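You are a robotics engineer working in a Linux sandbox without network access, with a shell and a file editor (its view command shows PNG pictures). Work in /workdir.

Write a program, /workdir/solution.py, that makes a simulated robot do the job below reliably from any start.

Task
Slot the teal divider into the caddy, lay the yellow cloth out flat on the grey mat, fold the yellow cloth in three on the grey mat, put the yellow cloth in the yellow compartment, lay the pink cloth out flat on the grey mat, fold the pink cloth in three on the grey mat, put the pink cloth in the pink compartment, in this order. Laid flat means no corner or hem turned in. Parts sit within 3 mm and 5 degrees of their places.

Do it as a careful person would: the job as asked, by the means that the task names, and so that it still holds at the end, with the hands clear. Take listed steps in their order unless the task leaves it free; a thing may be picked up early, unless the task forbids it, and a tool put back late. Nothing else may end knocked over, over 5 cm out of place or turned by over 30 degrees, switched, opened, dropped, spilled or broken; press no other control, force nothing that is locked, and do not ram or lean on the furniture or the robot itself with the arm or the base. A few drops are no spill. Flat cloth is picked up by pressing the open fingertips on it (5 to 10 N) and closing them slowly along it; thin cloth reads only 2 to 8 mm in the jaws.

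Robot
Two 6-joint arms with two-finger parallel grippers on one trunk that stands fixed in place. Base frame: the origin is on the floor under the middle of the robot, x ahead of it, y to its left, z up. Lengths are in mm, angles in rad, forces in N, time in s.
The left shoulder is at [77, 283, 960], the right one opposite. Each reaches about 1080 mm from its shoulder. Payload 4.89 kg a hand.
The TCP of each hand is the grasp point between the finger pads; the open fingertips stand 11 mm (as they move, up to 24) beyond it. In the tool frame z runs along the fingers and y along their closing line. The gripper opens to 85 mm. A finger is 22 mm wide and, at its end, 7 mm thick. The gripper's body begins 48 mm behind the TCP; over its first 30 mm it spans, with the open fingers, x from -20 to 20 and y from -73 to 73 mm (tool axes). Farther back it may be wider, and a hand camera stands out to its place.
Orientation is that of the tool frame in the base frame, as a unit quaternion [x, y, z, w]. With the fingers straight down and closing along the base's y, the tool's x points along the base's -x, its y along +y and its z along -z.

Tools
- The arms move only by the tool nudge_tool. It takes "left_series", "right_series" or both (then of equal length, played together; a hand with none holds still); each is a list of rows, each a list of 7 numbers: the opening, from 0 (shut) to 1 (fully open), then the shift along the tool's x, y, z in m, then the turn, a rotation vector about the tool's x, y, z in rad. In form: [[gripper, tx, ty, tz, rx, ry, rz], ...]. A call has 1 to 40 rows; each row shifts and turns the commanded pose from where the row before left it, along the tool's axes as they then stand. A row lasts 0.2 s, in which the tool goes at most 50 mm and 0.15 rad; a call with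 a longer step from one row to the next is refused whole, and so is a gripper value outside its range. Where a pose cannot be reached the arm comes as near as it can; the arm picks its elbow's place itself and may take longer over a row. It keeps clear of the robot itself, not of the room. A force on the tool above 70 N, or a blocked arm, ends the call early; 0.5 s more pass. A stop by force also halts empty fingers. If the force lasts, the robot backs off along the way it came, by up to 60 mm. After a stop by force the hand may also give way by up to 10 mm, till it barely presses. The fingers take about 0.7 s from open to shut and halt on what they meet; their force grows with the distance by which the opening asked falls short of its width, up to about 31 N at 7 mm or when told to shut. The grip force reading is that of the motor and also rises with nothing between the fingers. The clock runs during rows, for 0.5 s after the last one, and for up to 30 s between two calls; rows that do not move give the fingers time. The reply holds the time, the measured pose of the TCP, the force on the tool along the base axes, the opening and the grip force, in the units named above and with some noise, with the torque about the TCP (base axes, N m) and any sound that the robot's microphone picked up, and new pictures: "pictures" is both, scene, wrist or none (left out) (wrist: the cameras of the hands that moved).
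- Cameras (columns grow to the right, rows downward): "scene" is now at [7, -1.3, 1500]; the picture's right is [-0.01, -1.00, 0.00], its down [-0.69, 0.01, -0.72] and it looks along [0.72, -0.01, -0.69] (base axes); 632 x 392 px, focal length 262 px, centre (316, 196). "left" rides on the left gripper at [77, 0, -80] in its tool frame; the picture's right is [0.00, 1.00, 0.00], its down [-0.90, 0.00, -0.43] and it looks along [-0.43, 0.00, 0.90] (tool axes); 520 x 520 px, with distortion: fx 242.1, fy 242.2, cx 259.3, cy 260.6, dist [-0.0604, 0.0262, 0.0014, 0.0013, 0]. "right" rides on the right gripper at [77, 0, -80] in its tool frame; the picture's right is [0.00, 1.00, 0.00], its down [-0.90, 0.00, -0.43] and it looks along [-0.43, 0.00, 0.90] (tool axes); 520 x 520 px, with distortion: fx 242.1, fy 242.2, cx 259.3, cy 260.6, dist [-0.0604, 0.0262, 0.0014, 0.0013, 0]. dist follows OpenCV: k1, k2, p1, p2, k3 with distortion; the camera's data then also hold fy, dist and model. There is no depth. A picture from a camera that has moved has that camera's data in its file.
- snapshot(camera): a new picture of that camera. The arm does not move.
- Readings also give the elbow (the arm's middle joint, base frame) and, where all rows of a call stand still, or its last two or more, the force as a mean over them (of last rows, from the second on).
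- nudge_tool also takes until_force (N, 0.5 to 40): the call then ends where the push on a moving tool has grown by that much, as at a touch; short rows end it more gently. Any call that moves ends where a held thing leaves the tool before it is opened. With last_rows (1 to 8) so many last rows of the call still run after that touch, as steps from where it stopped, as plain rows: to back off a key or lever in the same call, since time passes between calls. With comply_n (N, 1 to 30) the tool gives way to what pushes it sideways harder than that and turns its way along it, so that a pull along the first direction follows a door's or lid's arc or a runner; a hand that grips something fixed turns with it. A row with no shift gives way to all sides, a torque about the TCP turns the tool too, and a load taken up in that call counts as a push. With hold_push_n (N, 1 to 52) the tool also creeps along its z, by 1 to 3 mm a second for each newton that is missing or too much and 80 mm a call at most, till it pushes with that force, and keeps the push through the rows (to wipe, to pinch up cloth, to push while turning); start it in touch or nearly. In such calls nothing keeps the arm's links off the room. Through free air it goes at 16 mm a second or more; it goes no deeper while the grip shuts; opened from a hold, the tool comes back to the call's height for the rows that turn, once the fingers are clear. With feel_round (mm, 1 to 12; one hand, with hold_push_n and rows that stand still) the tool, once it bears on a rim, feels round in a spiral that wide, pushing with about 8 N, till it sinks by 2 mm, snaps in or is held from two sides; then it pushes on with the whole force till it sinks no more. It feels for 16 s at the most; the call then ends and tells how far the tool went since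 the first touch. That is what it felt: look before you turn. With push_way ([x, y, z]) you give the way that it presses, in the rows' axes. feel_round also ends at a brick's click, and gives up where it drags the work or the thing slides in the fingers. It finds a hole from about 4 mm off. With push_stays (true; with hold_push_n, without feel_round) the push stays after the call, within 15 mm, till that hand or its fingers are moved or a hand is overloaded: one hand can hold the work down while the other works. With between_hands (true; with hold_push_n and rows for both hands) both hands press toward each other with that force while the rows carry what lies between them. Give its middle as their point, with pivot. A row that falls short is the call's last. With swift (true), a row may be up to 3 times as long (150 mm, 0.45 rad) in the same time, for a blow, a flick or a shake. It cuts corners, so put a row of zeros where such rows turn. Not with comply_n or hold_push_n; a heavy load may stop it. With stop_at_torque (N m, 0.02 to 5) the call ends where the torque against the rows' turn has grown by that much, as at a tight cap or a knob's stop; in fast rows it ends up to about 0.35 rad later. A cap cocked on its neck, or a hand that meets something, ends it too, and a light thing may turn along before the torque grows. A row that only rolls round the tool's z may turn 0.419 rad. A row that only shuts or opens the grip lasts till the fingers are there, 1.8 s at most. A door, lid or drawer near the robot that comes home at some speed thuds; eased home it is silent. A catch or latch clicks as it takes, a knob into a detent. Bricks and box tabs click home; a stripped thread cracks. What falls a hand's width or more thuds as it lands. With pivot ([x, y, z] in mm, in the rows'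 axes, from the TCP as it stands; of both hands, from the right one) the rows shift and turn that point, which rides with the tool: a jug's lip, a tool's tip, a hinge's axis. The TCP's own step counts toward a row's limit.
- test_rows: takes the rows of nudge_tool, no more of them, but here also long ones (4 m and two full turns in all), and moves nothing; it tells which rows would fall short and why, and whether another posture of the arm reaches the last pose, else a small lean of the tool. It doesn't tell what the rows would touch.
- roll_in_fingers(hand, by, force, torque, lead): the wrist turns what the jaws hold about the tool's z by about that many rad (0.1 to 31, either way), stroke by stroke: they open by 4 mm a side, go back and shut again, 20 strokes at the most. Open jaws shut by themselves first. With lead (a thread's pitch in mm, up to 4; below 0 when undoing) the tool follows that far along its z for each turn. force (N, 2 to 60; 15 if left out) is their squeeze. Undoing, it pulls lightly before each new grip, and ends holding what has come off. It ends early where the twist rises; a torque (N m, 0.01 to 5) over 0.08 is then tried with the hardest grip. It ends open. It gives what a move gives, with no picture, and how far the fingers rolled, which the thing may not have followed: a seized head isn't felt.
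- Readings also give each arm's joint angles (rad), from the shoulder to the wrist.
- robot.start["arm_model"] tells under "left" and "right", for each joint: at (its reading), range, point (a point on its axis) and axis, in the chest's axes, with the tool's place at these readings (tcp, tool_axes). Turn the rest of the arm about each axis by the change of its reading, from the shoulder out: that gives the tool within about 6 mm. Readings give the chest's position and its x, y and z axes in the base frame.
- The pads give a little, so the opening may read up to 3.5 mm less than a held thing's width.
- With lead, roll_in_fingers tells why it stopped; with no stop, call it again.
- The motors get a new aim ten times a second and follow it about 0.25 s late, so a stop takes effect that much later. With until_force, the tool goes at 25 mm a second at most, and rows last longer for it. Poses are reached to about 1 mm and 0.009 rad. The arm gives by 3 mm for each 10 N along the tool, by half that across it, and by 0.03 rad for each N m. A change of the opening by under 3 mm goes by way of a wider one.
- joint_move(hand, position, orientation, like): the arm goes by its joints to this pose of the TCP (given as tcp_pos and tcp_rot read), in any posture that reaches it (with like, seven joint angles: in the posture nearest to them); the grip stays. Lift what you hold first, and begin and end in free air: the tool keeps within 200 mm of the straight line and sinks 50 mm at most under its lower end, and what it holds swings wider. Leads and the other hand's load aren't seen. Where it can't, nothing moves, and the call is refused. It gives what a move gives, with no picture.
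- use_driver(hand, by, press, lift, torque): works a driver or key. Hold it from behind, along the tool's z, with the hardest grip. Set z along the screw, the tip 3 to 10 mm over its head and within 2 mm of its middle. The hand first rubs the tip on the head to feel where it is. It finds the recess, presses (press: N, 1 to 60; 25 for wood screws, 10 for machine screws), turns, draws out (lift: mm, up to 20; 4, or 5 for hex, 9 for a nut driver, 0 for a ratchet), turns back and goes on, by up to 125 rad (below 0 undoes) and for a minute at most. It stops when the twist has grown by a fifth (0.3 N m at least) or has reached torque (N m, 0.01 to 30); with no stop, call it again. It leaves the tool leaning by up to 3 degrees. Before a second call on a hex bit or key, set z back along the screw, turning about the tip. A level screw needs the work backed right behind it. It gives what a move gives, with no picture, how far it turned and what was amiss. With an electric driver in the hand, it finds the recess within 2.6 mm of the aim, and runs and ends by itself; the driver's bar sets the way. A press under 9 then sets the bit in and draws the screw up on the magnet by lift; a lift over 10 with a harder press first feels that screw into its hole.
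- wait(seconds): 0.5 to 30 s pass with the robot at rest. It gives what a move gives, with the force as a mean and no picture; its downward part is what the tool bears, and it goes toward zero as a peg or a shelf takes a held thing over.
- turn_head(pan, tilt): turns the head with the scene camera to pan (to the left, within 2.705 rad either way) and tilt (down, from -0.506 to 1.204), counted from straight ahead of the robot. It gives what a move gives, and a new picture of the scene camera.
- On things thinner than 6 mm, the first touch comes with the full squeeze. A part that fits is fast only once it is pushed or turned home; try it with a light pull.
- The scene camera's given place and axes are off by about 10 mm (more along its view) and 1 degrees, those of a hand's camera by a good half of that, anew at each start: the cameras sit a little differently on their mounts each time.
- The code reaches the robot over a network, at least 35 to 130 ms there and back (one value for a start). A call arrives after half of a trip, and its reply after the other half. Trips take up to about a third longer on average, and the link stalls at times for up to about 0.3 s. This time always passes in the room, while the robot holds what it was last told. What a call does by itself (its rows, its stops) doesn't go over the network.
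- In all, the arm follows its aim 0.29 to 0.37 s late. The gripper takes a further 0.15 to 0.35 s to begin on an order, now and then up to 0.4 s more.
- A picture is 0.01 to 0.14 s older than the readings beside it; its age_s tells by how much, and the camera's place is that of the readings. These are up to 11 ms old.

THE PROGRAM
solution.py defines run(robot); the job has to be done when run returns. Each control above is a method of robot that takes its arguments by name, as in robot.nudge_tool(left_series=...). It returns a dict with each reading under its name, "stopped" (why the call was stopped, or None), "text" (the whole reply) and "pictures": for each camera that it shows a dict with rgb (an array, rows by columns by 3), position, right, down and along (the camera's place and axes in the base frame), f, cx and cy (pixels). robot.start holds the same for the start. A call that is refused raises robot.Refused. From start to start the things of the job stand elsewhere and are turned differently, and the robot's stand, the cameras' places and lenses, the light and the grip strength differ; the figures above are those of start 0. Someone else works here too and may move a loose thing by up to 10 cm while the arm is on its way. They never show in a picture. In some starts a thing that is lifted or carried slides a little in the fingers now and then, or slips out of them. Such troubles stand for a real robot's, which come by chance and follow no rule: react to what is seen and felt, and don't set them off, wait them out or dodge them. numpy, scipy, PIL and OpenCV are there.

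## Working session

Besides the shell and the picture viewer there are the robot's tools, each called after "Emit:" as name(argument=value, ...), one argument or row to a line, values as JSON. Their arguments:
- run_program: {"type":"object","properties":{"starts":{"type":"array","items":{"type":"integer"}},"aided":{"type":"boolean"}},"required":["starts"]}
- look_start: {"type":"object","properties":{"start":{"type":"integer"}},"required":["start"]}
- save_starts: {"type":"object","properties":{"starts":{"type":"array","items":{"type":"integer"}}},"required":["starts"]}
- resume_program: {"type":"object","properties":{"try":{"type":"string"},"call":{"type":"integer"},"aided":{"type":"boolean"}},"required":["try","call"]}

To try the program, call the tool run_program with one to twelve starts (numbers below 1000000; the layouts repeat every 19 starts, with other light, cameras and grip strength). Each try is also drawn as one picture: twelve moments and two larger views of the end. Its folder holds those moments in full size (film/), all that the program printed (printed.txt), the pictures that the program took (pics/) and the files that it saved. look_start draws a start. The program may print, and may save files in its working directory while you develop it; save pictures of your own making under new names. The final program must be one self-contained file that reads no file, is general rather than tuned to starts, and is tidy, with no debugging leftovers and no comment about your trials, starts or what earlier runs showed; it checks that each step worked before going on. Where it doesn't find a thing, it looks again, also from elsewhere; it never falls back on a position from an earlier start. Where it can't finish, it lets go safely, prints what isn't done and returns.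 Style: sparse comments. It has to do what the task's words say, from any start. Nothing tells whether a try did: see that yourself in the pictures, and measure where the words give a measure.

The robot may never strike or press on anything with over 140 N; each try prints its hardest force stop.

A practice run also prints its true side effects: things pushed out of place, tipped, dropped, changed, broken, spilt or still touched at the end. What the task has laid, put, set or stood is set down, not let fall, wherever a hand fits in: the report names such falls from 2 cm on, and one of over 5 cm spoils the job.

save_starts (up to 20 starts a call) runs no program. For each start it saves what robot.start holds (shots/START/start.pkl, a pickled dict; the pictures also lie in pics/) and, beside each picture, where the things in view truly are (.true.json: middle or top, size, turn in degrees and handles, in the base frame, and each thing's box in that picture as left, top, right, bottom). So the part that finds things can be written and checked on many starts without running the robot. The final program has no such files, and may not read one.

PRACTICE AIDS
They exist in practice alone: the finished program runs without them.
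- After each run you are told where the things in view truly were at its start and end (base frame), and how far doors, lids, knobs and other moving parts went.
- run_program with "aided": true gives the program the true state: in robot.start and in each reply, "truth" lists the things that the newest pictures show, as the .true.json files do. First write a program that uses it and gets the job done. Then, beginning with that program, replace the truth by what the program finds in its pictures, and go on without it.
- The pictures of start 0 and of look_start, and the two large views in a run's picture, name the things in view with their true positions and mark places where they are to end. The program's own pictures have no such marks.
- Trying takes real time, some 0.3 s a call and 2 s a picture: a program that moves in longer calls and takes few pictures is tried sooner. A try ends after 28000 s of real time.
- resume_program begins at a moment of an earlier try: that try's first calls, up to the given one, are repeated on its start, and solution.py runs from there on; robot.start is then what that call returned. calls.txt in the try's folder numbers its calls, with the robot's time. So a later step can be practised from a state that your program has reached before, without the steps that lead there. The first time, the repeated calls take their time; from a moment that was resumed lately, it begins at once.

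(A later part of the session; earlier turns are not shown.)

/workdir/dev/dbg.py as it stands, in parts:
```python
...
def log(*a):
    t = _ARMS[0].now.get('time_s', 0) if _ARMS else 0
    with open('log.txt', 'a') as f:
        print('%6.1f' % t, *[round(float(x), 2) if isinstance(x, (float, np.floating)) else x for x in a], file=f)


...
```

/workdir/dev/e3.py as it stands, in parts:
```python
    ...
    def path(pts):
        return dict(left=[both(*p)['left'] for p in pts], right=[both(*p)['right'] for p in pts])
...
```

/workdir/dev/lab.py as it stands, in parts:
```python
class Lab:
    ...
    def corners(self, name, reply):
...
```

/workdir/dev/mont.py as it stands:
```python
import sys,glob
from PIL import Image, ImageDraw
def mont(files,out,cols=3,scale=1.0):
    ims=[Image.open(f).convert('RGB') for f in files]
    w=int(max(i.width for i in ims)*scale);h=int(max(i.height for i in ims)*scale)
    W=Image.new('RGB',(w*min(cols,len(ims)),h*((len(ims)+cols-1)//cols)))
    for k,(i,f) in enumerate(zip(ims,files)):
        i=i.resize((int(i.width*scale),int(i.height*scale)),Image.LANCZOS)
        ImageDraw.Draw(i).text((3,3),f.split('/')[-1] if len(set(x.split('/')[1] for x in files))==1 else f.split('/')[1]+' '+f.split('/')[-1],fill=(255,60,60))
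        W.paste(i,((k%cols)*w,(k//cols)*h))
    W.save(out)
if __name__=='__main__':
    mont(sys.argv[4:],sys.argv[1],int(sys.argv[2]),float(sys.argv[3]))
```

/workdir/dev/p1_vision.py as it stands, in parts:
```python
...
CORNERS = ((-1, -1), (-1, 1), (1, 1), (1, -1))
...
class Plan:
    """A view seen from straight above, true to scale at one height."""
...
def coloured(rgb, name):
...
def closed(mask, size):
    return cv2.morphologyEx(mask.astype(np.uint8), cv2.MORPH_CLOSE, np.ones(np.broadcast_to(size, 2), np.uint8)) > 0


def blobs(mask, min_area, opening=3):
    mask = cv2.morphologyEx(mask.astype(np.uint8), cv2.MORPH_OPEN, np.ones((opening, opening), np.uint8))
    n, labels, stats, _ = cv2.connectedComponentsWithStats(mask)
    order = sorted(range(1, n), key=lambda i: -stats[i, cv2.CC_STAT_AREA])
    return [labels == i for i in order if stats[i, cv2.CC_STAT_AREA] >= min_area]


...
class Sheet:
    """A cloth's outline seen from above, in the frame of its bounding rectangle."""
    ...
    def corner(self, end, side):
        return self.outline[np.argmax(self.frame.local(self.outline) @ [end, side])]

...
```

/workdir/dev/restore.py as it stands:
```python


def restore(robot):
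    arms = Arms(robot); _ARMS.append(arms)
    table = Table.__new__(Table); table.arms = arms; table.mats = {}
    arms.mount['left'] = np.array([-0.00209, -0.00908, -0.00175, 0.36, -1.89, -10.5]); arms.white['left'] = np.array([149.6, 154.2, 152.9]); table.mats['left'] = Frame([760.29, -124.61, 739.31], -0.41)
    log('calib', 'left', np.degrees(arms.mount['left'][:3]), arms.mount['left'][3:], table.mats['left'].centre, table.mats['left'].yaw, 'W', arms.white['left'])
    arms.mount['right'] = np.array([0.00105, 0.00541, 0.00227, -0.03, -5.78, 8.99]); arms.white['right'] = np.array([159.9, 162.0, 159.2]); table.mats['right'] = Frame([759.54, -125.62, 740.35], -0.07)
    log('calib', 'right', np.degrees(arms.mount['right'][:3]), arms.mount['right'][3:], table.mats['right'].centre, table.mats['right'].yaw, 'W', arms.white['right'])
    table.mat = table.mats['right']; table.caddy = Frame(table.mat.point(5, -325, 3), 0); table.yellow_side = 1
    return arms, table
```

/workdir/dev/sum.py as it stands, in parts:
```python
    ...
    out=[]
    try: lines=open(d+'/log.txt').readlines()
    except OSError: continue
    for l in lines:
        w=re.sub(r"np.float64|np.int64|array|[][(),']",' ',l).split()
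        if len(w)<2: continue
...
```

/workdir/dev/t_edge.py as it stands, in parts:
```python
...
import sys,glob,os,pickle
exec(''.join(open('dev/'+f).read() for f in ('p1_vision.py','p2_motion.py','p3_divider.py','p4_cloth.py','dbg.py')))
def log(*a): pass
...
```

View /workdir/v/a.png

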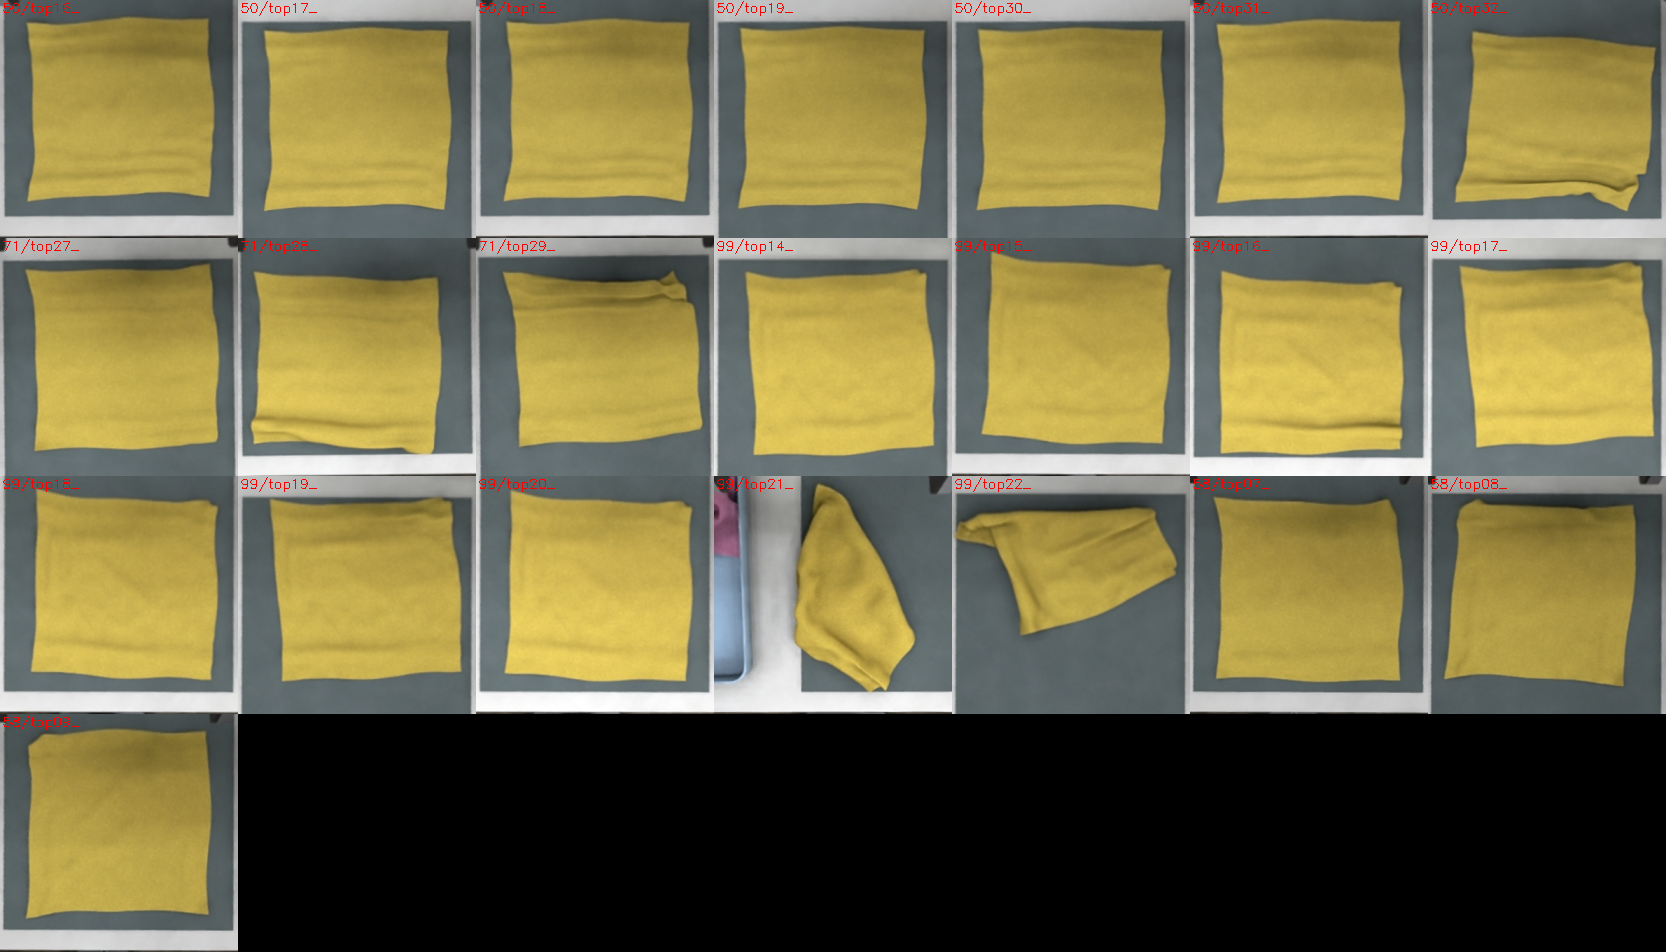

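```bash
cd /workdir; cat > dev/t_corner.py <<'EOF'
import sys,glob,os,pickle,re
exec(''.join(open('dev/'+f).read() for f in ('p1_vision.py',)))
D=[]
for d in sorted(glob.glob('runs/02[13]_start*')+glob.glob('runs/03[1-9]_start*')):
    if not os.path.exists(d+'/log.txt'): continue
    L=open(d+'/log.txt').readlines()
    for i,l in enumerate(L):
        if ' SHEET ' not in l: continue
        w=re.sub(r"np.float64|np.int64|array|[][(),']",' ',l).split()
        if int(w[w.index('side')+1])<249 or len(w[w.index('top')+1:])!=5: continue
        f=glob.glob(d+'/top%02d_*.png'%int(w[2]))[0]; name=f.split('_')[-1][:-4]
        im=cv2.imread(f)
        p=Plan.__new__(Plan); p.origin=np.zeros(2); p.res=1.; p.z=743
        p.rgb=im[::-1,::-1,::-1].transpose(1,0,2).astype(np.float32)/215
        m=coloured(p.rgb,name); b=blobs(closed(m,3),3600); b=[x for x in b if x[260,260]]
        s=Sheet(p,b[0])
        acc=any('folded' in x for x in L[i+1:i+14]) and not any('SHEET' in x for x in L[i+1:i+1+[k for k,x in enumerate(L[i+1:i+14]) if 'folded' in x][0]])
        for k,c in enumerate(CORNERS):
            D.append(dict(f=f,c=c,ang=int(w[w.index('ang')+1+k]),dist=int(w[w.index('top')+2+k]),top=float(w[w.index('top')+1]),acc=acc,sheet=s))
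pickle.dump([{**x,'sheet':(x['sheet'].mask,x['sheet'].plan.rgb.astype(np.float16)) if x['c']==(-1,-1) else None} for x in D],open('/tmp/corners.pkl','wb'))
A=np.array([(x['ang'],x['dist'],x['acc']) for x in D])
for lo,hi in ((0,100),(100,105),(105,110),(110,114),(114,118),(118,123),(123,130),(130,200)):
    m=(A[:,0]>=lo)&(A[:,0]<hi); print(lo,hi,m.sum(),'dist hist',np.histogram(A[m,1],[0,3,5,7,9,12,16,100])[0],'accepted',np.histogram(A[m&(A[:,2]>0),1],[0,3,5,7,9,12,16,100])[0])
T=[]
for x in sorted([x for x in D if x['dist']>=7 or x['ang']>=119],key=lambda x:x['ang'])[:96]:
    s=x['sheet']; q=s.corner(*x['c']); im=cv2.imread(x['f']); cx,cy=int(519-q[1]),int(519-q[0])
    t=cv2.resize(im[cy-26:cy+26,cx-26:cx+26],None,fx=2,fy=2,interpolation=cv2.INTER_CUBIC); cv2.putText(t,'%d d%d%s'%(x['ang'],x['dist'],'*'*x['acc']),(2,11),0,0.4,(255,255,255),1); T.append(t)
n=16; T+=[T[0]*0]*(-len(T)%n)
cv2.imwrite('v/a.png',np.vstack([np.hstack(T[i:i+n]) for i in range(0,len(T),n)]))
EOF
python3 dev/t_corner.py; python3 dev/mont.py v/b.png 4 0.6 runs/033_start98/pics/076_right.png runs/033_start98/pics/079_right.png runs/033_start98/pics/081_right.png runs/033_start98/pics/088_right.png
```

```text
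0 100 837 dist hist [349 418  66   3   0   1   0] accepted [89 98 13  0  0  0  0]
100 105 219 dist hist [ 78 127  12   0   2   0   0] accepted [20 17  4  0  0  0  0]
105 110 134 dist hist [42 81 10  1  0  0  0] accepted [ 8 19  2  0  0  0  0]
110 114 70 dist hist [28 34  8  0  0  0  0] accepted [6 8 0 0 0 0 0]
114 118 55 dist hist [15 32  4  1  2  0  1] accepted [3 3 0 0 0 0 0]
118 123 24 dist hist [10 11  1  0  0  1  1] accepted [0 2 0 0 0 0 0]
123 130 21 dist hist [8 4 3 0 3 2 1] accepted [0 0 0 0 0 0 0]
130 200 24 dist hist [8 7 3 4 2 0 0] accepted [0 0 0 0 0 0 0]
```

View /workdir/v/a.png

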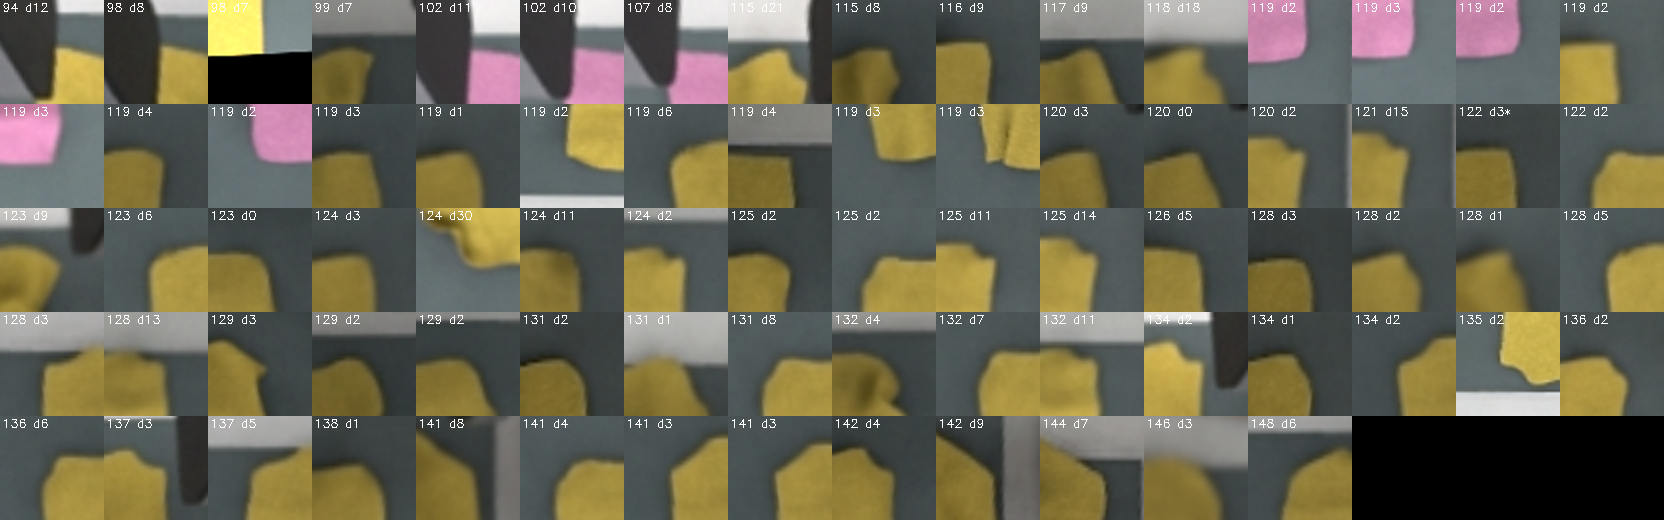

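View /workdir/v/b.png

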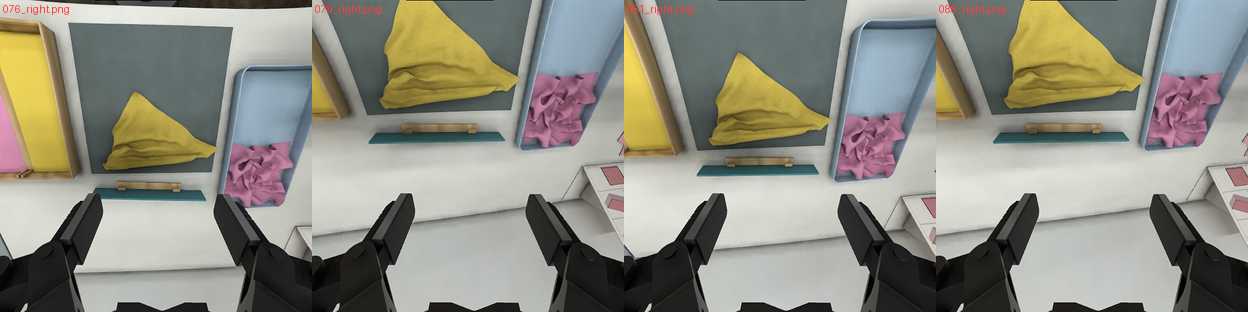

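```bash
cd /workdir; ls; ls dev; cat build.sh; wc -l dev/p*.py dev/dbg.py; cat dev/p4_cloth.py
```

```text
__pycache__
build.sh
dev
pics
runs
shots
solution.py
start0
v
base.py
cam.py
caps.py
crop.py
dbg.py
e0.py
e1.py
e10.py
e11.py
e12.py
e13.py
e14.py
e15.py
e16.py
e17.py
e18.py
e19.py
e2.py
e20.py
e21.py
e22.py
e23.py
e3.py
e4.py
e5.py
e6.py
e7.py
e8.py
e9.py
kinds.py
lab.py
lg.sh
mock.py
mont.py
off.py
old_p4.py
p1_vision.py
p2_motion.py
p3_021.py
p3_023.py
p3_divider.py
p4_020.py
p4_021.py
p4_023.py
p4_031.py
p4_cloth.py
resheet.py
restore.py
resume.py
sheets.py
sum.py
t2.py
t3.py
t4.py
t_board.py
t_col.py
t_corner.py
t_edge.py
t_flat.py
t_in.py
t_lean.py
tops.py
#!/bin/bash
cd /workdir; R=""; if [ -n "$2" ]; then python3 dev/resume.py $2; R=dev/restore.py; fi
L=""; grep -q "Lab(" dev/$1.py && L=dev/lab.py
cat dev/p1_vision.py dev/p2_motion.py dev/p3_divider.py dev/p4_cloth.py dev/dbg.py $R $L dev/$1.py > solution.py; python3 -m py_compile solution.py && wc -l solution.py; date
   405 dev/p1_vision.py
   216 dev/p2_motion.py
   290 dev/p3_021.py
   313 dev/p3_023.py
   410 dev/p3_divider.py
   317 dev/p4_020.py
   419 dev/p4_021.py
   448 dev/p4_023.py
   514 dev/p4_031.py
   535 dev/p4_cloth.py
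    88 dev/dbg.py
  3955 total


# ---------------------------------------------------------------- the cloths

class Pincher:
    """Pinches, carries, lays down and draws cloth with one hand or both."""
    HELD = 0.8  # least opening that counts as cloth in the jaws
    PRESS = 9.0

    def __init__(self, arms):
        self.arms = arms

    def pose(self, h, point, yaw, gap, lean=(0, 0, 0)):
        """Keeps the closing line level; to reach far, the hand leans about that line and turns a little."""
        options = []
        for turn in (0, -15, 15, -30, 30, -45, 45):
            way = heading(yaw + turn)
            pose = self.arms.tips_at(h, point, yaw + turn, gap, lean, way * np.sign(way @ self.arms.outward(h, point)))
            options.append((np.linalg.norm(pose.lean) + 0.35 * abs(turn), pose))
        return min(options, key=lambda o: o[0])[1]

    def hover(self, poses):
        arms = self.arms
        arms.rise(poses, min(p.pos[2] for p in poses.values()) + 70)
        arms.travel(**{h: [p.moved(110 * UP), p.moved(55 * UP)] for h, p in poses.items()})
        arms.settle(*poses)

    def press(self, hands, force, rows=10):
        self.arms.go(**{h: [self.arms.aim[h]] * rows for h in hands}, hold_push_n=force)

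    def touch(self, poses, force, rows=10):
        """Sets the fingertips down; False if one of them met something above the cloth."""
        arms = self.arms
        arms.go(**{h: p.moved(4 * UP) for h, p in poses.items()}, step=12, until_force=4)
        self.press(poses, force, rows)
        heights = [arms.measured(h).tip[2] - p.tip[2] for h, p in poses.items()]
        log('  touch', np.array(heights), [(arms.force(h).round(1), arms.now[h + '_ft_torque']) for h in poses])
        return max(heights) < 14

    def slide_finger(self, h, way, gaps):
        """Way points that move only the finger on the side `way`, while the other one stands still."""
        pose = self.arms.aim[h]
        line = pose.rot.apply([0, 1, 0])
        line = line * np.sign(line @ way)
        return [pose.but(gap=g).moved(line * (g - pose.gap) / 2 + 0.01 * k * UP) for k, g in enumerate(gaps)]

    def squeeze_again(self, hands, thickest):
        """Eases and shuts again jaws that a wad keeps apart, as these would not hold every layer."""
        arms = self.arms
        for _ in range(3):
            hands = [h for h in hands if arms.width(h) > thickest]
            if hands:
                arms.go(**{h: [arms.aim[h].but(gap=g).moved(0.01 * k * UP) for k, g in enumerate([arms.width(h) + 6] * 3 + [0] * 4)]
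                           for h in hands}, hold_push_n=self.PRESS)
                log('NOTE squeezed', [arms.width(h) for h in hands])

    def pinch(self, poses, ways, thickest=np.inf):
        """Gathers the cloth under the fingertips from the side `ways`; a hand that misses tries further in."""
        arms, todo = self.arms, dict(poses)
        for _ in range(3):
            if not self.touch(todo, self.PRESS):
                break
            arms.go(**{h: self.slide_finger(h, ways[h], [*np.arange(p.gap - 4, 0, -4), 0, 0, 0]) for h, p in todo.items()},
                    hold_push_n=self.PRESS)
            log('  shut', [(h, arms.width(h)) for h in todo])
            self.squeeze_again(todo, thickest)
            arms.go(**{h: arms.aim[h].moved(10 * UP) for h in todo}, step=10)
            log('  pinched', [(h, arms.width(h)) for h in todo])
            if max(map(arms.width, todo)) > thickest:
                arms.go(**{h: [arms.aim[h]] * 20 for h in todo})
                log('NOTE waited', [arms.width(h) for h in todo])
            todo = {h: p.moved(-5 * ways[h]) for h, p in todo.items() if arms.width(h) < self.HELD + 0.5}
            if not todo:
                for h in poses:
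                    arms.holding[h] = self.HELD
                return True
            arms.go(**{h: [p.moved(16 * UP)] * 3 for h, p in todo.items()})
        self.let_go(poses, 40)
        return False

    def let_go(self, hands, gap):
        arms = self.arms
        for h in hands:
            arms.holding[h] = None
        arms.go(**{h: [arms.aim[h].but(gap=gap)] * 3 for h in hands})
        arms.go(**{h: arms.aim[h].moved(70 * UP) for h in hands}, step=25)

    def smooth_out(self, ways, gap, shifts):
        """Presses the pinches down, opens them toward `ways` and draws the cloth on by `shifts`."""
        arms = self.arms
        for h in ways:
            arms.holding[h] = None
        self.press(ways, 5, 6)
        arms.go(**{h: self.slide_finger(h, way, [*np.arange(5, gap, 5), gap, gap]) for h, way in ways.items()}, hold_push_n=5)
        if max(np.linalg.norm(s) for s in shifts.values()) > 1:
            arms.go(**{h: arms.aim[h].moved(s) for h, s in shifts.items()}, step=6, hold_push_n=3)
        arms.go(**{h: arms.aim[h].moved(70 * UP) for h in ways}, step=25)

    def draw(self, points, shifts, yaw):
        """Pins the cloth with shut fingertips and draws it along."""
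        arms = self.arms
        poses = {h: arms.tips_at(h, p, yaw - 90 * SIDE[h]) for h, p in points.items()}
        self.hover(poses)
        if self.touch(poses, 3, 8):
            arms.go(**{h: arms.aim[h].moved(s) for h, s in shifts.items()}, step=8, hold_push_n=3)
        arms.go(**{h: arms.aim[h].moved(70 * UP) for h in points}, step=25)


class Cloth:
    GAP = 30.0
    HEM = 12.0  # of cloth left outside a pinch at an edge
    V = {}

    def __init__(self, table, name):
        self.table, self.arms, self.name = table, table.arms, name
        self.fingers = Pincher(self.arms)
        self.mat = table.mat
        self.place = None
        self.drawn_nearer = False

    def on_mat(self, point, margin=0.0):
        return bool((abs(self.mat.local(point)) < MAT_SIDE / 2 - margin).all())

    def find(self):
        table = self.table
        sheet = table.search(lambda view: find_sheet(view, self.name, self.mat.centre, np.array([420, 650]),
                                                     self.mat.z + 10, table.caddy, 2.5), ((0, 0), (0, 250), (150, 100)))
        if sheet is None:
            raise Failed(f'the {self.name} cloth was not found')
        self.place = sheet.frame.centre

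    def look(self):
        """The cloth as the nearer hand's camera sees it from above."""
        arms, mat = self.arms, self.mat
        for attempt in range(6):
            if self.place is None:
                self.find()
            h = 'left' if self.place[1] > mat.centre[1] + 90 else 'right'
            z = mat.z + (1 if self.on_mat(self.place) else 8)
            aside = Pose(at(self.place, mat.z + 220) + [-60, -330 * SIDE[h], 0], arms.aim[OTHER[h]].yaw)
            arms.rise(HANDS, mat.z + 100)
            arms.travel(**{h: camera_on(at(self.place, z), 0, 370, 5), OTHER[h]: aside})
            sheet = find_sheet(arms.look(h), self.name, self.place, 260, z, self.table.caddy)
            if sheet is None:
                self.place = None
                continue
            centred = np.linalg.norm(at(sheet.frame.centre - self.place, 0)) < 55
            self.place = sheet.frame.centre
            if centred:
                show(self, sheet)
                return sheet
        raise Failed(f'the {self.name} cloth could not be seen')

    def unmoved(self, sheet, h):
        """Whether the outline under this hand still lies where it was seen."""
        plan = Plan(self.arms.look(h), self.arms.aim[h].tip, 60, sheet.plan.z, 2.0)
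        differs = coloured(plan.rgb, self.name) != (sheet.covers(plan.grid) > 0.5)
        log('  unmoved', differs[tones(plan.rgb)[2] > 0.25].mean())
        return differs[tones(plan.rgb)[2] > 0.25].mean() < 0.3

    def is_flat(self, sheet, bluntest):
        return (np.sqrt(sheet.area) > 0.975 * CLOTH and sheet.sides().min() > 0.96 * CLOTH
                and all(sheet.corner_angle(*c) < bluntest and self.on_mat(sheet.corner(*c), 4) for c in CORNERS))

    def take(self, sheet, poses, ways, **options):
        """Pinches at these poses; notes the line between the hands and how they are turned against it."""
        arms = self.arms
        self.fingers.hover(poses)
        if not self.unmoved(sheet, 'right') or not self.fingers.pinch(poses, ways, **options):
            return False
        a, b = (arms.aim[h].tip for h in HANDS)
        self.line, self.span = Frame(at((a + b) / 2, self.mat.z), wrap(bearing(a - b) - 90)), np.linalg.norm(at(a - b, 0))
        return True

    def splay(self, h, frame):
        """The lean that keeps the nearer wrist back where one hand works behind the other."""
        inward = -SIDE[h] * frame.v
        return 40 * max(inward[0] - 0.3, 0) * inward

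    def held_at(self, frame, u, z, lean=0.0, apart=0.0):
        """The hands' poses with the held line across a frame; the fingers lean along its u, or the wrists apart."""
        return {h: self.arms.tips_at(h, frame.point(u, SIDE[h] * self.span / 2, z), frame.yaw + self.turn[h], 0,
                                     (lean + apart * (-25 if h == 'left' else 12)) * frame.u + (1 - apart) * self.splay(h, frame))
                for h in HANDS}

    def follow(self, path, **options):
        return self.arms.go(**{h: [poses[h] for poses in path] for h in HANDS}, **options)

    def carry(self, frame, end, path, **options):
        """Moves the held line through (advance, height, lean of the fingers ahead) points toward this end of a frame."""
        return self.follow([self.held_at(frame, end * u, z, end * lean) for u, z, lean in path], **options)

    def edge_poses(self, sheet, end):
        """Pinches across the edge at its two corners, with both fingertips on the cloth and clear of a tub's walls."""
        corners = {h: sheet.corner(end, SIDE[h]) for h in HANDS}
        edge = Frame(corners['right'], wrap(bearing(corners['left'] - corners['right']) - 90))
        walled = not self.on_mat(sheet.frame.centre)
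        poses = {}
        for h in HANDS:
            for more in range(0, 40, 2):
                point = corners[h] - end * (self.HEM + 4 * walled + self.GAP / 2) * edge.u - SIDE[h] * (15 + more) * edge.v
                pose = self.fingers.pose(h, at(point, self.mat.z + 2 + 2 * walled), edge.yaw - 90 * SIDE[h], self.GAP,
                                         (not walled) * self.splay(h, edge))
                pads = [point + pose.rot.apply([x, y * (self.GAP / 2 + 3), 0]) for x in (-7, 7) for y in (-1, 1)]
                room = sheet.size[1] / 2 - abs(sheet.frame.local(point)[1])
                needed = 23 + 0.55 * np.linalg.norm(pose.lean) + 0.25 * abs(wrap(pose.yaw - sheet.frame.yaw + 90, 180))
                if sheet.covers(pads).min() > 0.5 and room >= walled * needed:
                    break
            poses[h] = pose
            log('  take', h, corners[h], more, pose.yaw, pose.lean)
        return poses, edge

    def best_edge(self, sheet, shun):
        """The edge within reach that is most like a hem with its two corners, as (sheet turned to it, end)."""
        turns = range(-135, 136, 15) if self.on_mat(sheet.frame.centre) else [0]
        options = []
        for turned in (sheet.turned(sheet.frame.yaw + turn) for turn in turns):
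            for end in (-1, 1):
                a, b = (turned.corner(end, SIDE[h]) for h in HANDS)
                yaw = wrap(bearing(a - b) - 90)
                askew = abs(yaw - bearing(a + b))  # of the edge to the robot, as the arms must not cross
                lean = max(np.linalg.norm(self.arms.tips_at(h, corner, 0).lean) for h, corner in zip(HANDS, (a, b)))
                merit = (np.mean([turned.squareness(end, side) for side in (-1, 1)]) - abs(turned.edge_length(end) - CLOTH) / 200
                         - abs(yaw - turned.frame.yaw) / 300 - askew / 2000 - 0.3 * (end * heading(yaw) @ shun > 0.7))
                options.append((merit - (lean > 55) - (askew > 92), turned, end))
        return max(options, key=lambda o: o[0])[1:]

    def draw_nearer(self, sheet):
        """The left hand draws the near corners to where the right hand reaches them too."""
        self.arms.park('right')
        frame = sheet.frame
        for side in (-1, 1):
            corner = frame.local(sheet.corner(-1, side))
            point = frame.point(corner[0] + 14, side * min(side * corner[1] - 14, sheet.size[1] / 2 - 25))
            self.fingers.draw({'left': at(point, self.mat.z + 4)}, {'left': -105 * frame.u}, frame.yaw)
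        self.drawn_nearer = True

    def string_out(self, h, pose, way):
        """Picks the cloth up with one hand and draws it out on the mat; False if the pinch fails."""
        self.arms.park(OTHER[h])
        self.fingers.hover({h: pose})
        if not self.fingers.pinch({h: pose}, {h: way}):
            return False
        log('NOTE string')
        self.put_back()
        return True

    def lay(self, sheet, end):
        """Lifts the cloth by an edge, pulls that taut and draws the cloth out over the mat."""
        arms, mat = self.arms, self.mat
        poses, edge = self.edge_poses(sheet, end)
        leans = {h: np.linalg.norm(poses[h].lean) for h in HANDS}
        if end < 0 and leans['right'] > 22 and not self.on_mat(sheet.frame.centre) and not self.drawn_nearer:
            self.draw_nearer(sheet)
            return False
        if arms.crowded(poses):
            h = min(HANDS, key=leans.get)
            self.string_out(h, poses[h], end * edge.u)
            return False
        if not self.take(sheet, poses, {h: end * edge.u for h in HANDS}):
            return False
        self.turn = {h: poses[h].yaw - edge.yaw for h in HANDS}
        hang = CLOTH - self.HEM - self.GAP
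        self.carry(self.line, end, [(-10, 50, 0), (-90, hang + 45, 0)], step=35)
        shares = np.linspace(0, 1, 2 + int(abs(self.line.yaw - mat.yaw) / 15))[1:]
        self.follow([self.held_at(self.line.toward(mat, t), -end * (90 + 60 * t), hang + 45) for t in shares], step=40)
        self.span = CLOTH
        self.carry(mat, end, [(-150, hang + 45, 0)], step=4, until_force=3)
        self.span = np.linalg.norm(arms.aim['left'].tip - arms.aim['right'].tip) - 4
        log('  span', self.span, edge.yaw, end)
        last = 150 - self.HEM - self.GAP
        self.carry(mat, end, [(-150, hang + 5, 0), (-105, hang - 35, 22), (0, hang / 2, 45), (last - 30, 36, 45), (last - 5, 24, 45)], step=30)
        self.carry(mat, end, [(last - 9, 9, 32), (last - 13, 6, 0)], step=8)
        self.fingers.smooth_out({h: end * mat.u for h in HANDS}, 40, {h: 13 * end * mat.u + 3 * SIDE[h] * mat.v for h in HANDS})
        self.place = mat.point(20 * end, 0)
        return True

    def draw_edge(self, sheet, end):
        """Draws the two corners at this end apart and along the mat, which pulls the wrinkles out."""
        frame, mat = sheet.frame, self.mat
        points = {h: at(sheet.corner(end, SIDE[h]) - 13 * end * frame.u - 15 * SIDE[h] * frame.v, mat.z + 2) for h in HANDS}
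        goals = {h: mat.point(147 if end > 0 else -134, SIDE[h] * (max(sheet.edge_length(end), CLOTH) / 2 - 14), 2) for h in HANDS}
        self.fingers.draw(points, {h: goals[h] - points[h] for h in HANDS}, frame.yaw)
        self.place = mat.point(25 * end, 0)

    def spread(self, sheet):
        """Lays the cloth out anew while it has folds, and draws it to and fro while it has only wrinkles."""
        end, strokes, shun = 0, 0, np.zeros(3)
        for tries in range(40):
            if end <= 0 and self.is_flat(sheet, 117 if tries < 5 else 123):
                return sheet
            on_mat = self.on_mat(sheet.frame.centre, 80)
            nearly = on_mat and np.sqrt(sheet.area) > 0.925 * CLOTH and sheet.sides().min() > 0.86 * CLOTH
            if end and nearly and strokes < 4 + (end > 0):
                end, strokes = -end, strokes + 1
                self.draw_edge(sheet, end)
            else:
                turned, best = self.best_edge(sheet, shun)
                end, strokes = best * self.lay(turned, best), 0
                shun = on_mat * best * (self.mat if end else turned.frame).u
            sheet = self.look()
        raise Failed(f'the {self.name} cloth could not be laid flat')

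    def fold(self, sheet):
        """Pinches the near crease and lays it on the far edge, so that three panels lie on each other."""
        arms, fingers, frame = self.arms, self.fingers, sheet.frame
        poses, goals, gap = {}, {}, self.V.get('fgap', 36)
        for h in HANDS:
            near, far = (sheet.corner(end, SIDE[h]) for end in (-1, 1))
            point = near + (far - near) / 3 - self.V.get('recess', 3) / 1.5 * frame.u - 17 * SIDE[h] * frame.v
            for _ in range(20):
                if sheet.covers([point + 14 * SIDE[h] * frame.v + k * frame.u for k in (-20, 20)]).min() > 0.5:
                    break
                point = point - 2 * SIDE[h] * frame.v
            poses[h] = fingers.pose(h, at(point, self.mat.z + 2), frame.yaw - 90 * SIDE[h], gap)
            goals[h] = frame.point(frame.local(far)[0] - gap / 2, frame.local(point)[1] + SIDE[h])
        if not self.take(sheet, poses, {h: -frame.u for h in HANDS}):
            return False
        starts = {h: at(arms.aim[h].tip, frame.z) for h in HANDS}
        self.follow([{h: arms.tips_at(h, starts[h] + share * (goals[h] - starts[h]) + z * UP, poses[h].yaw, 0,
                                      -36 * lean * frame.u, frame.u) for h in HANDS}
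                     for share, z, lean in ((0.06, 24, 0), (0.25, 52, 0), (0.5, 62, 0.2), (0.78, 46, 0.6), (1, 12, 1))], step=12)
        log('  folded', [arms.aim[h].lean for h in HANDS])
        arms.holding = {h: None for h in HANDS}
        self.follow([{h: arms.aim[h].but(gap=g).moved(UP * g / 3) for h in HANDS} for g in (10, 20, 20, 20)])
        self.follow([{h: arms.tips_at(h, arms.aim[h].tip + z * UP + u * frame.u, poses[h].yaw, 20, arms.aim[h].lean, frame.u) for h in HANDS}
                     for u, z in ((26, 5), (34, 60))], step=10)
        self.place = frame.point(80, 0)
        return True

    def is_folded(self, sheet):
        width = sheet.area / sheet.size[1]
        return (0.28 * CLOTH < width < 0.41 * CLOTH and sheet.size[0] < 0.45 * CLOTH and 0.93 * CLOTH < sheet.size[1] < 1.12 * CLOTH
                and all(self.on_mat(sheet.corner(*c)) for c in CORNERS))

    def compartment(self):
        """The compartment's floor, with u across it."""
        table = self.table
        side = table.yellow_side * (1 if self.name == 'yellow' else -1)
        return Frame(table.caddy.point(0, 65 * side), table.caddy.yaw + 90)

    def take_strip(self, sheet):
        """Pushes the lower crease and the upper hem together into the jaws, near both ends of the folded cloth."""
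        frame, poses = sheet.frame, {}
        outline = frame.local(sheet.outline)
        gap, clear, tilt = self.V.get('gap', 40), self.V.get('clear', 3), self.V.get('tilt', 7)
        for h in HANDS:
            v = SIDE[h] * 110
            u = outline[abs(outline[:, 1] - v) < 11, 0].min()
            poses[h] = self.arms.tips_at(h, at(frame.point(u - clear + gap / 2, v), self.mat.z + 3), frame.yaw - 90, gap, tilt * frame.u)
        self.turn = {h: -90 for h in HANDS}
        self.drop = sheet.area / sheet.size[1] + clear - gap
        return self.take(sheet, poses, {h: -frame.u for h in HANDS}, thickest=6.5)

    def hanging_length(self):
        """How far the cloth hangs down between the hands, as the head's camera sees it."""
        a, b = (self.arms.aim[h].tip for h in HANDS)
        view = self.arms.look('scene')
        seen = coloured(view.sample(np.linspace(a, b, 40)[None, 4:-4] - np.arange(-40, 280, 4)[:, None, None] * UP), self.name)
        curtain(view, a, b)
        return 4 * (seen.mean(1) > 0.2).sum()

    def compartment_below(self, goal):
        """Whether the right camera sees the floor's far outer corner where it is expected."""
        view = self.arms.look('right')
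        shares = [[coloured(view.sample(np.linspace(goal.point(*a), goal.point(*b), 20)[None]), self.name).mean()
                   for a, b in (((-60 + d, 0), (-60 + d, -120)), ((-45, -147 + d), (-10, -147 + d)))] for d in (12, -12)]
        log('  below', shares)
        return min(shares[0]) > 0.7 and max(shares[1]) < 0.3

    def turning(self, goal, z):
        """The way from above the mat to above the compartment; the left hand leans aside to make room."""
        return [self.held_at(self.line.toward(goal, k / 5), 42, z, 0, min(k / 3, 1)) for k in range(6)]

    def held_in(self, goal, u, z):
        """Poses within the compartment; where the left hand has to lean far, it stays back and above the divider."""
        for back in range(0, 80, 4):
            left = self.held_at(goal, u + back, z, 0, 1)['left']
            lean = np.linalg.norm(left.lean)
            if lean < 52:
                break
        least = goal.z + 9 + 1.4 * max(lean - 27, 0)
        return {'left': left.moved(UP * max(least - left.tip[2], 0)), 'right': self.held_at(goal, u, z, 0, 1)['right']}

    def store(self, sheet):
        """Carries the folded cloth hanging from its long side and lays it down across the compartment."""
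        arms, goal = self.arms, self.compartment()
        if not self.take_strip(sheet):
            return False
        self.span += 2
        self.carry(self.line, 1, [(6, 26, 0), (36, 60, 0), (42, 190, 0)], step=15)
        length = self.hanging_length()
        log('  hanging', length, self.drop)
        if length > CLOTH / 2:
            self.put_back()
            return False
        way = self.turning(goal, 140)
        arrived = self.follow(way, step=25) or (not arms.now['stopped'] and self.follow(way[-1:], step=12))
        log('  carried', arrived, [arms.width(h) for h in HANDS], arms.aim['left'].lean)
        if not arrived or not self.compartment_below(goal):
            self.follow(way[::-1], step=25)
            self.put_back(CLOTH / 3)
            return False
        last = self.V.get('last', 38) - self.drop
        path = [self.held_in(goal, u, z) for u, z in ((47, self.drop + 33), (19, 44), (last, 9))]
        log('  lowered', self.follow(path[:1], step=15), self.follow(path[1:], step=8, until_force=4), arms.aim['left'].lean,
            [goal.local(arms.measured(h).tip).round().tolist() + [round(arms.measured(h).tip[2] - goal.z)] for h in HANDS])
        self.release('right', goal)
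        arms.go(right=arms.tips_at('right', goal.point(-130, -110, 200), arms.aim['right'].yaw, 14), step=30)
        arms.go(left=arms.tips_at('left', arms.aim['left'].tip, arms.aim['left'].yaw), until_force=5)
        log('  upright', arms.aim['left'].lean)
        self.release('left', goal)
        arms.go(left=arms.in_reach('left', arms.aim['left'].moved(150 * goal.u + 40 * UP)), step=30)
        return True

    def release(self, h, goal):
        """Opens the leading finger and leaves upward past the pinched cloth, so that this falls ahead."""
        arms = self.arms
        arms.holding[h], gap = None, arms.width(h) + 11.5
        arms.go(**{h: self.fingers.slide_finger(h, -goal.u, [gap - 7, gap, gap, gap])})
        pose = arms.aim[h]
        arms.go(**{h: [arms.tips_at(h, pose.tip - 12 * goal.u + z * UP, pose.yaw, gap, pose.lean) for z in (30, 90)]}, step=12)

    def put_back(self, length=CLOTH):
        """Draws whatever hangs from the hands out over the mat and lets go."""
        arms, mat = self.arms, self.mat
        hands = [h for h in HANDS if arms.holding[h] is not None]
        self.place = None
        try:
            arms.park(*set(HANDS) - set(hands))
            if len(hands) == 2:
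                self.carry(mat, -1, [(-length / 2 - 10, max(length, 130), 0), (length / 2 - 10, 10, 0)], step=25)
            elif hands:
                h, = hands
                arms.rise(hands, mat.z + 400)
                arms.go(**{h: [arms.tips_at(h, mat.point(u, 0, z), arms.aim[h].yaw) for u, z in ((150, 380), (150, 310), (-130, 10))]}, step=25)
        except Slipped:
            return self.put_back()
        if hands:
            self.fingers.smooth_out({h: -mat.u for h in hands}, 40, {h: 0 * UP for h in hands})
            self.place = mat.centre

    def view_caddy(self, must_find=True):
        """A picture of the caddy from above, which also updates where it stands."""
        arms, table = self.arms, self.table
        for _ in range(3):
            arms.rise(HANDS, self.mat.z + 110)
            arms.travel(left=Pose(self.mat.point(-60, 150, 250), arms.aim['left'].yaw))
            arms.travel(right=camera_at(table.caddy.point(-25, 0, 300), table.caddy.yaw, 12))
            view = arms.look('right')
            found = rough_caddy(view, self.mat.centre)
            if found is not None:
                fit = fit_caddy(view, *found)
                log('  caddy', table.caddy.local(found[0].centre), fit and table.caddy.local(fit.centre))
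                shift = np.linalg.norm(found[0].centre - table.caddy.centre)
                table.caddy = fit or found[0]
                if shift < 25:
                    return view
            elif must_find:
                table.find_caddy()
            else:
                return view
        raise Failed('the caddy could not be seen')

    def floor_shades(self, view):
        """The log brightness all over the compartment's floor."""
        goal = self.compartment()
        u, v = np.meshgrid(np.arange(-52, 53, 2.0), np.arange(-140, 141, 2.0))
        rgb = view.sample(goal.point(0, 0, 5) + u[..., None] * goal.u + v[..., None] * goal.v)
        return cv2.blur(np.log(rgb.mean(-1) + 0.02), (3, 3))

    def is_stored(self, empty):
        """Whether the cloth lies wholly in its compartment; one that hangs over a wall is taken out again."""
        view = self.view_caddy(must_find=False)
        goal = self.compartment()
        change = np.ptp(np.percentile(self.floor_shades(view) - empty, (5, 95)))
        plan = Plan(view, goal.centre, 230, goal.z + Divider.RIM, 2.0)
        outside = blobs(coloured(plan.rgb, self.name) & (abs(goal.local(plan.grid)) > [66, 155]).any(-1), 50, 2)
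        picture(Plan(view, goal.centre, 260, goal.z + 5), 'caddy')
        log('STORED', change, [4 * int(b.sum()) for b in outside], [(Frame(goal.centre, goal.yaw - 90).local(t['corners']).round().astype(int).tolist(), t['top_z'] - 743) for t in self.arms.truth if t['name'] == self.name + ' cloth'])
        self.place = None
        if change > 0.16 and outside:
            self.take_out()
        return change > 0.16 and not outside

    def take_out(self):
        goal = self.compartment()
        for v in (-90, 0, 90):
            if self.string_out('right', self.fingers.pose('right', goal.point(0, v, 3), goal.yaw, self.GAP), goal.v):
                return

    def put_away(self):
        folded = False
        for _ in range(14):
            try:
                empty = self.floor_shades(self.view_caddy()) if folded else None
                sheet = self.look()
                if not (folded and self.is_folded(sheet)):
                    folded = self.fold(self.spread(sheet))
                elif self.store(sheet) and self.is_stored(empty):
                    return
            except Slipped:
                self.put_back()
        raise Failed(f'the {self.name} cloth could not be folded and put away')


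# ---------------------------------------------------------------- the job

def clear_hands(arms, table):
    """Sets down on the mat whatever is still held, and parks the hands."""
    held = [h for h in HANDS if arms.holding[h] is not None]
    if held:
        arms.holding.update({h: -np.inf for h in held})
        arms.rise(held, table.mat.z + 160)
        arms.park(*set(HANDS) - set(held))
        arms.travel(**{h: Pose(table.mat.point(0, 100 * SIDE[h], 160), 0, -40 * SIDE[h] * table.mat.v) for h in held})
        arms.set_down({h: arms.aim[h].moved(-140 * UP) for h in held})
    arms.park(*HANDS)


def run(robot):
    arms, table = Arms(robot), None
    _ARMS.append(arms)
    steps = {'slot the divider into the caddy': lambda: Divider(table).slot_in(),
             'lay out, fold and store the yellow cloth': lambda: Cloth(table, 'yellow').put_away(),
             'lay out, fold and store the pink cloth': lambda: Cloth(table, 'pink').put_away()}
    try:
        table = Table(arms)
        for step in list(steps):
            steps[step]()
            del steps[step]
    except (Failed, robot.Refused) as reason:
        log('FAILED', reason)
        print(f'Stopped: {reason}. Not done: {"; ".join(steps)}.')
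    clear_hands(arms, table)
```

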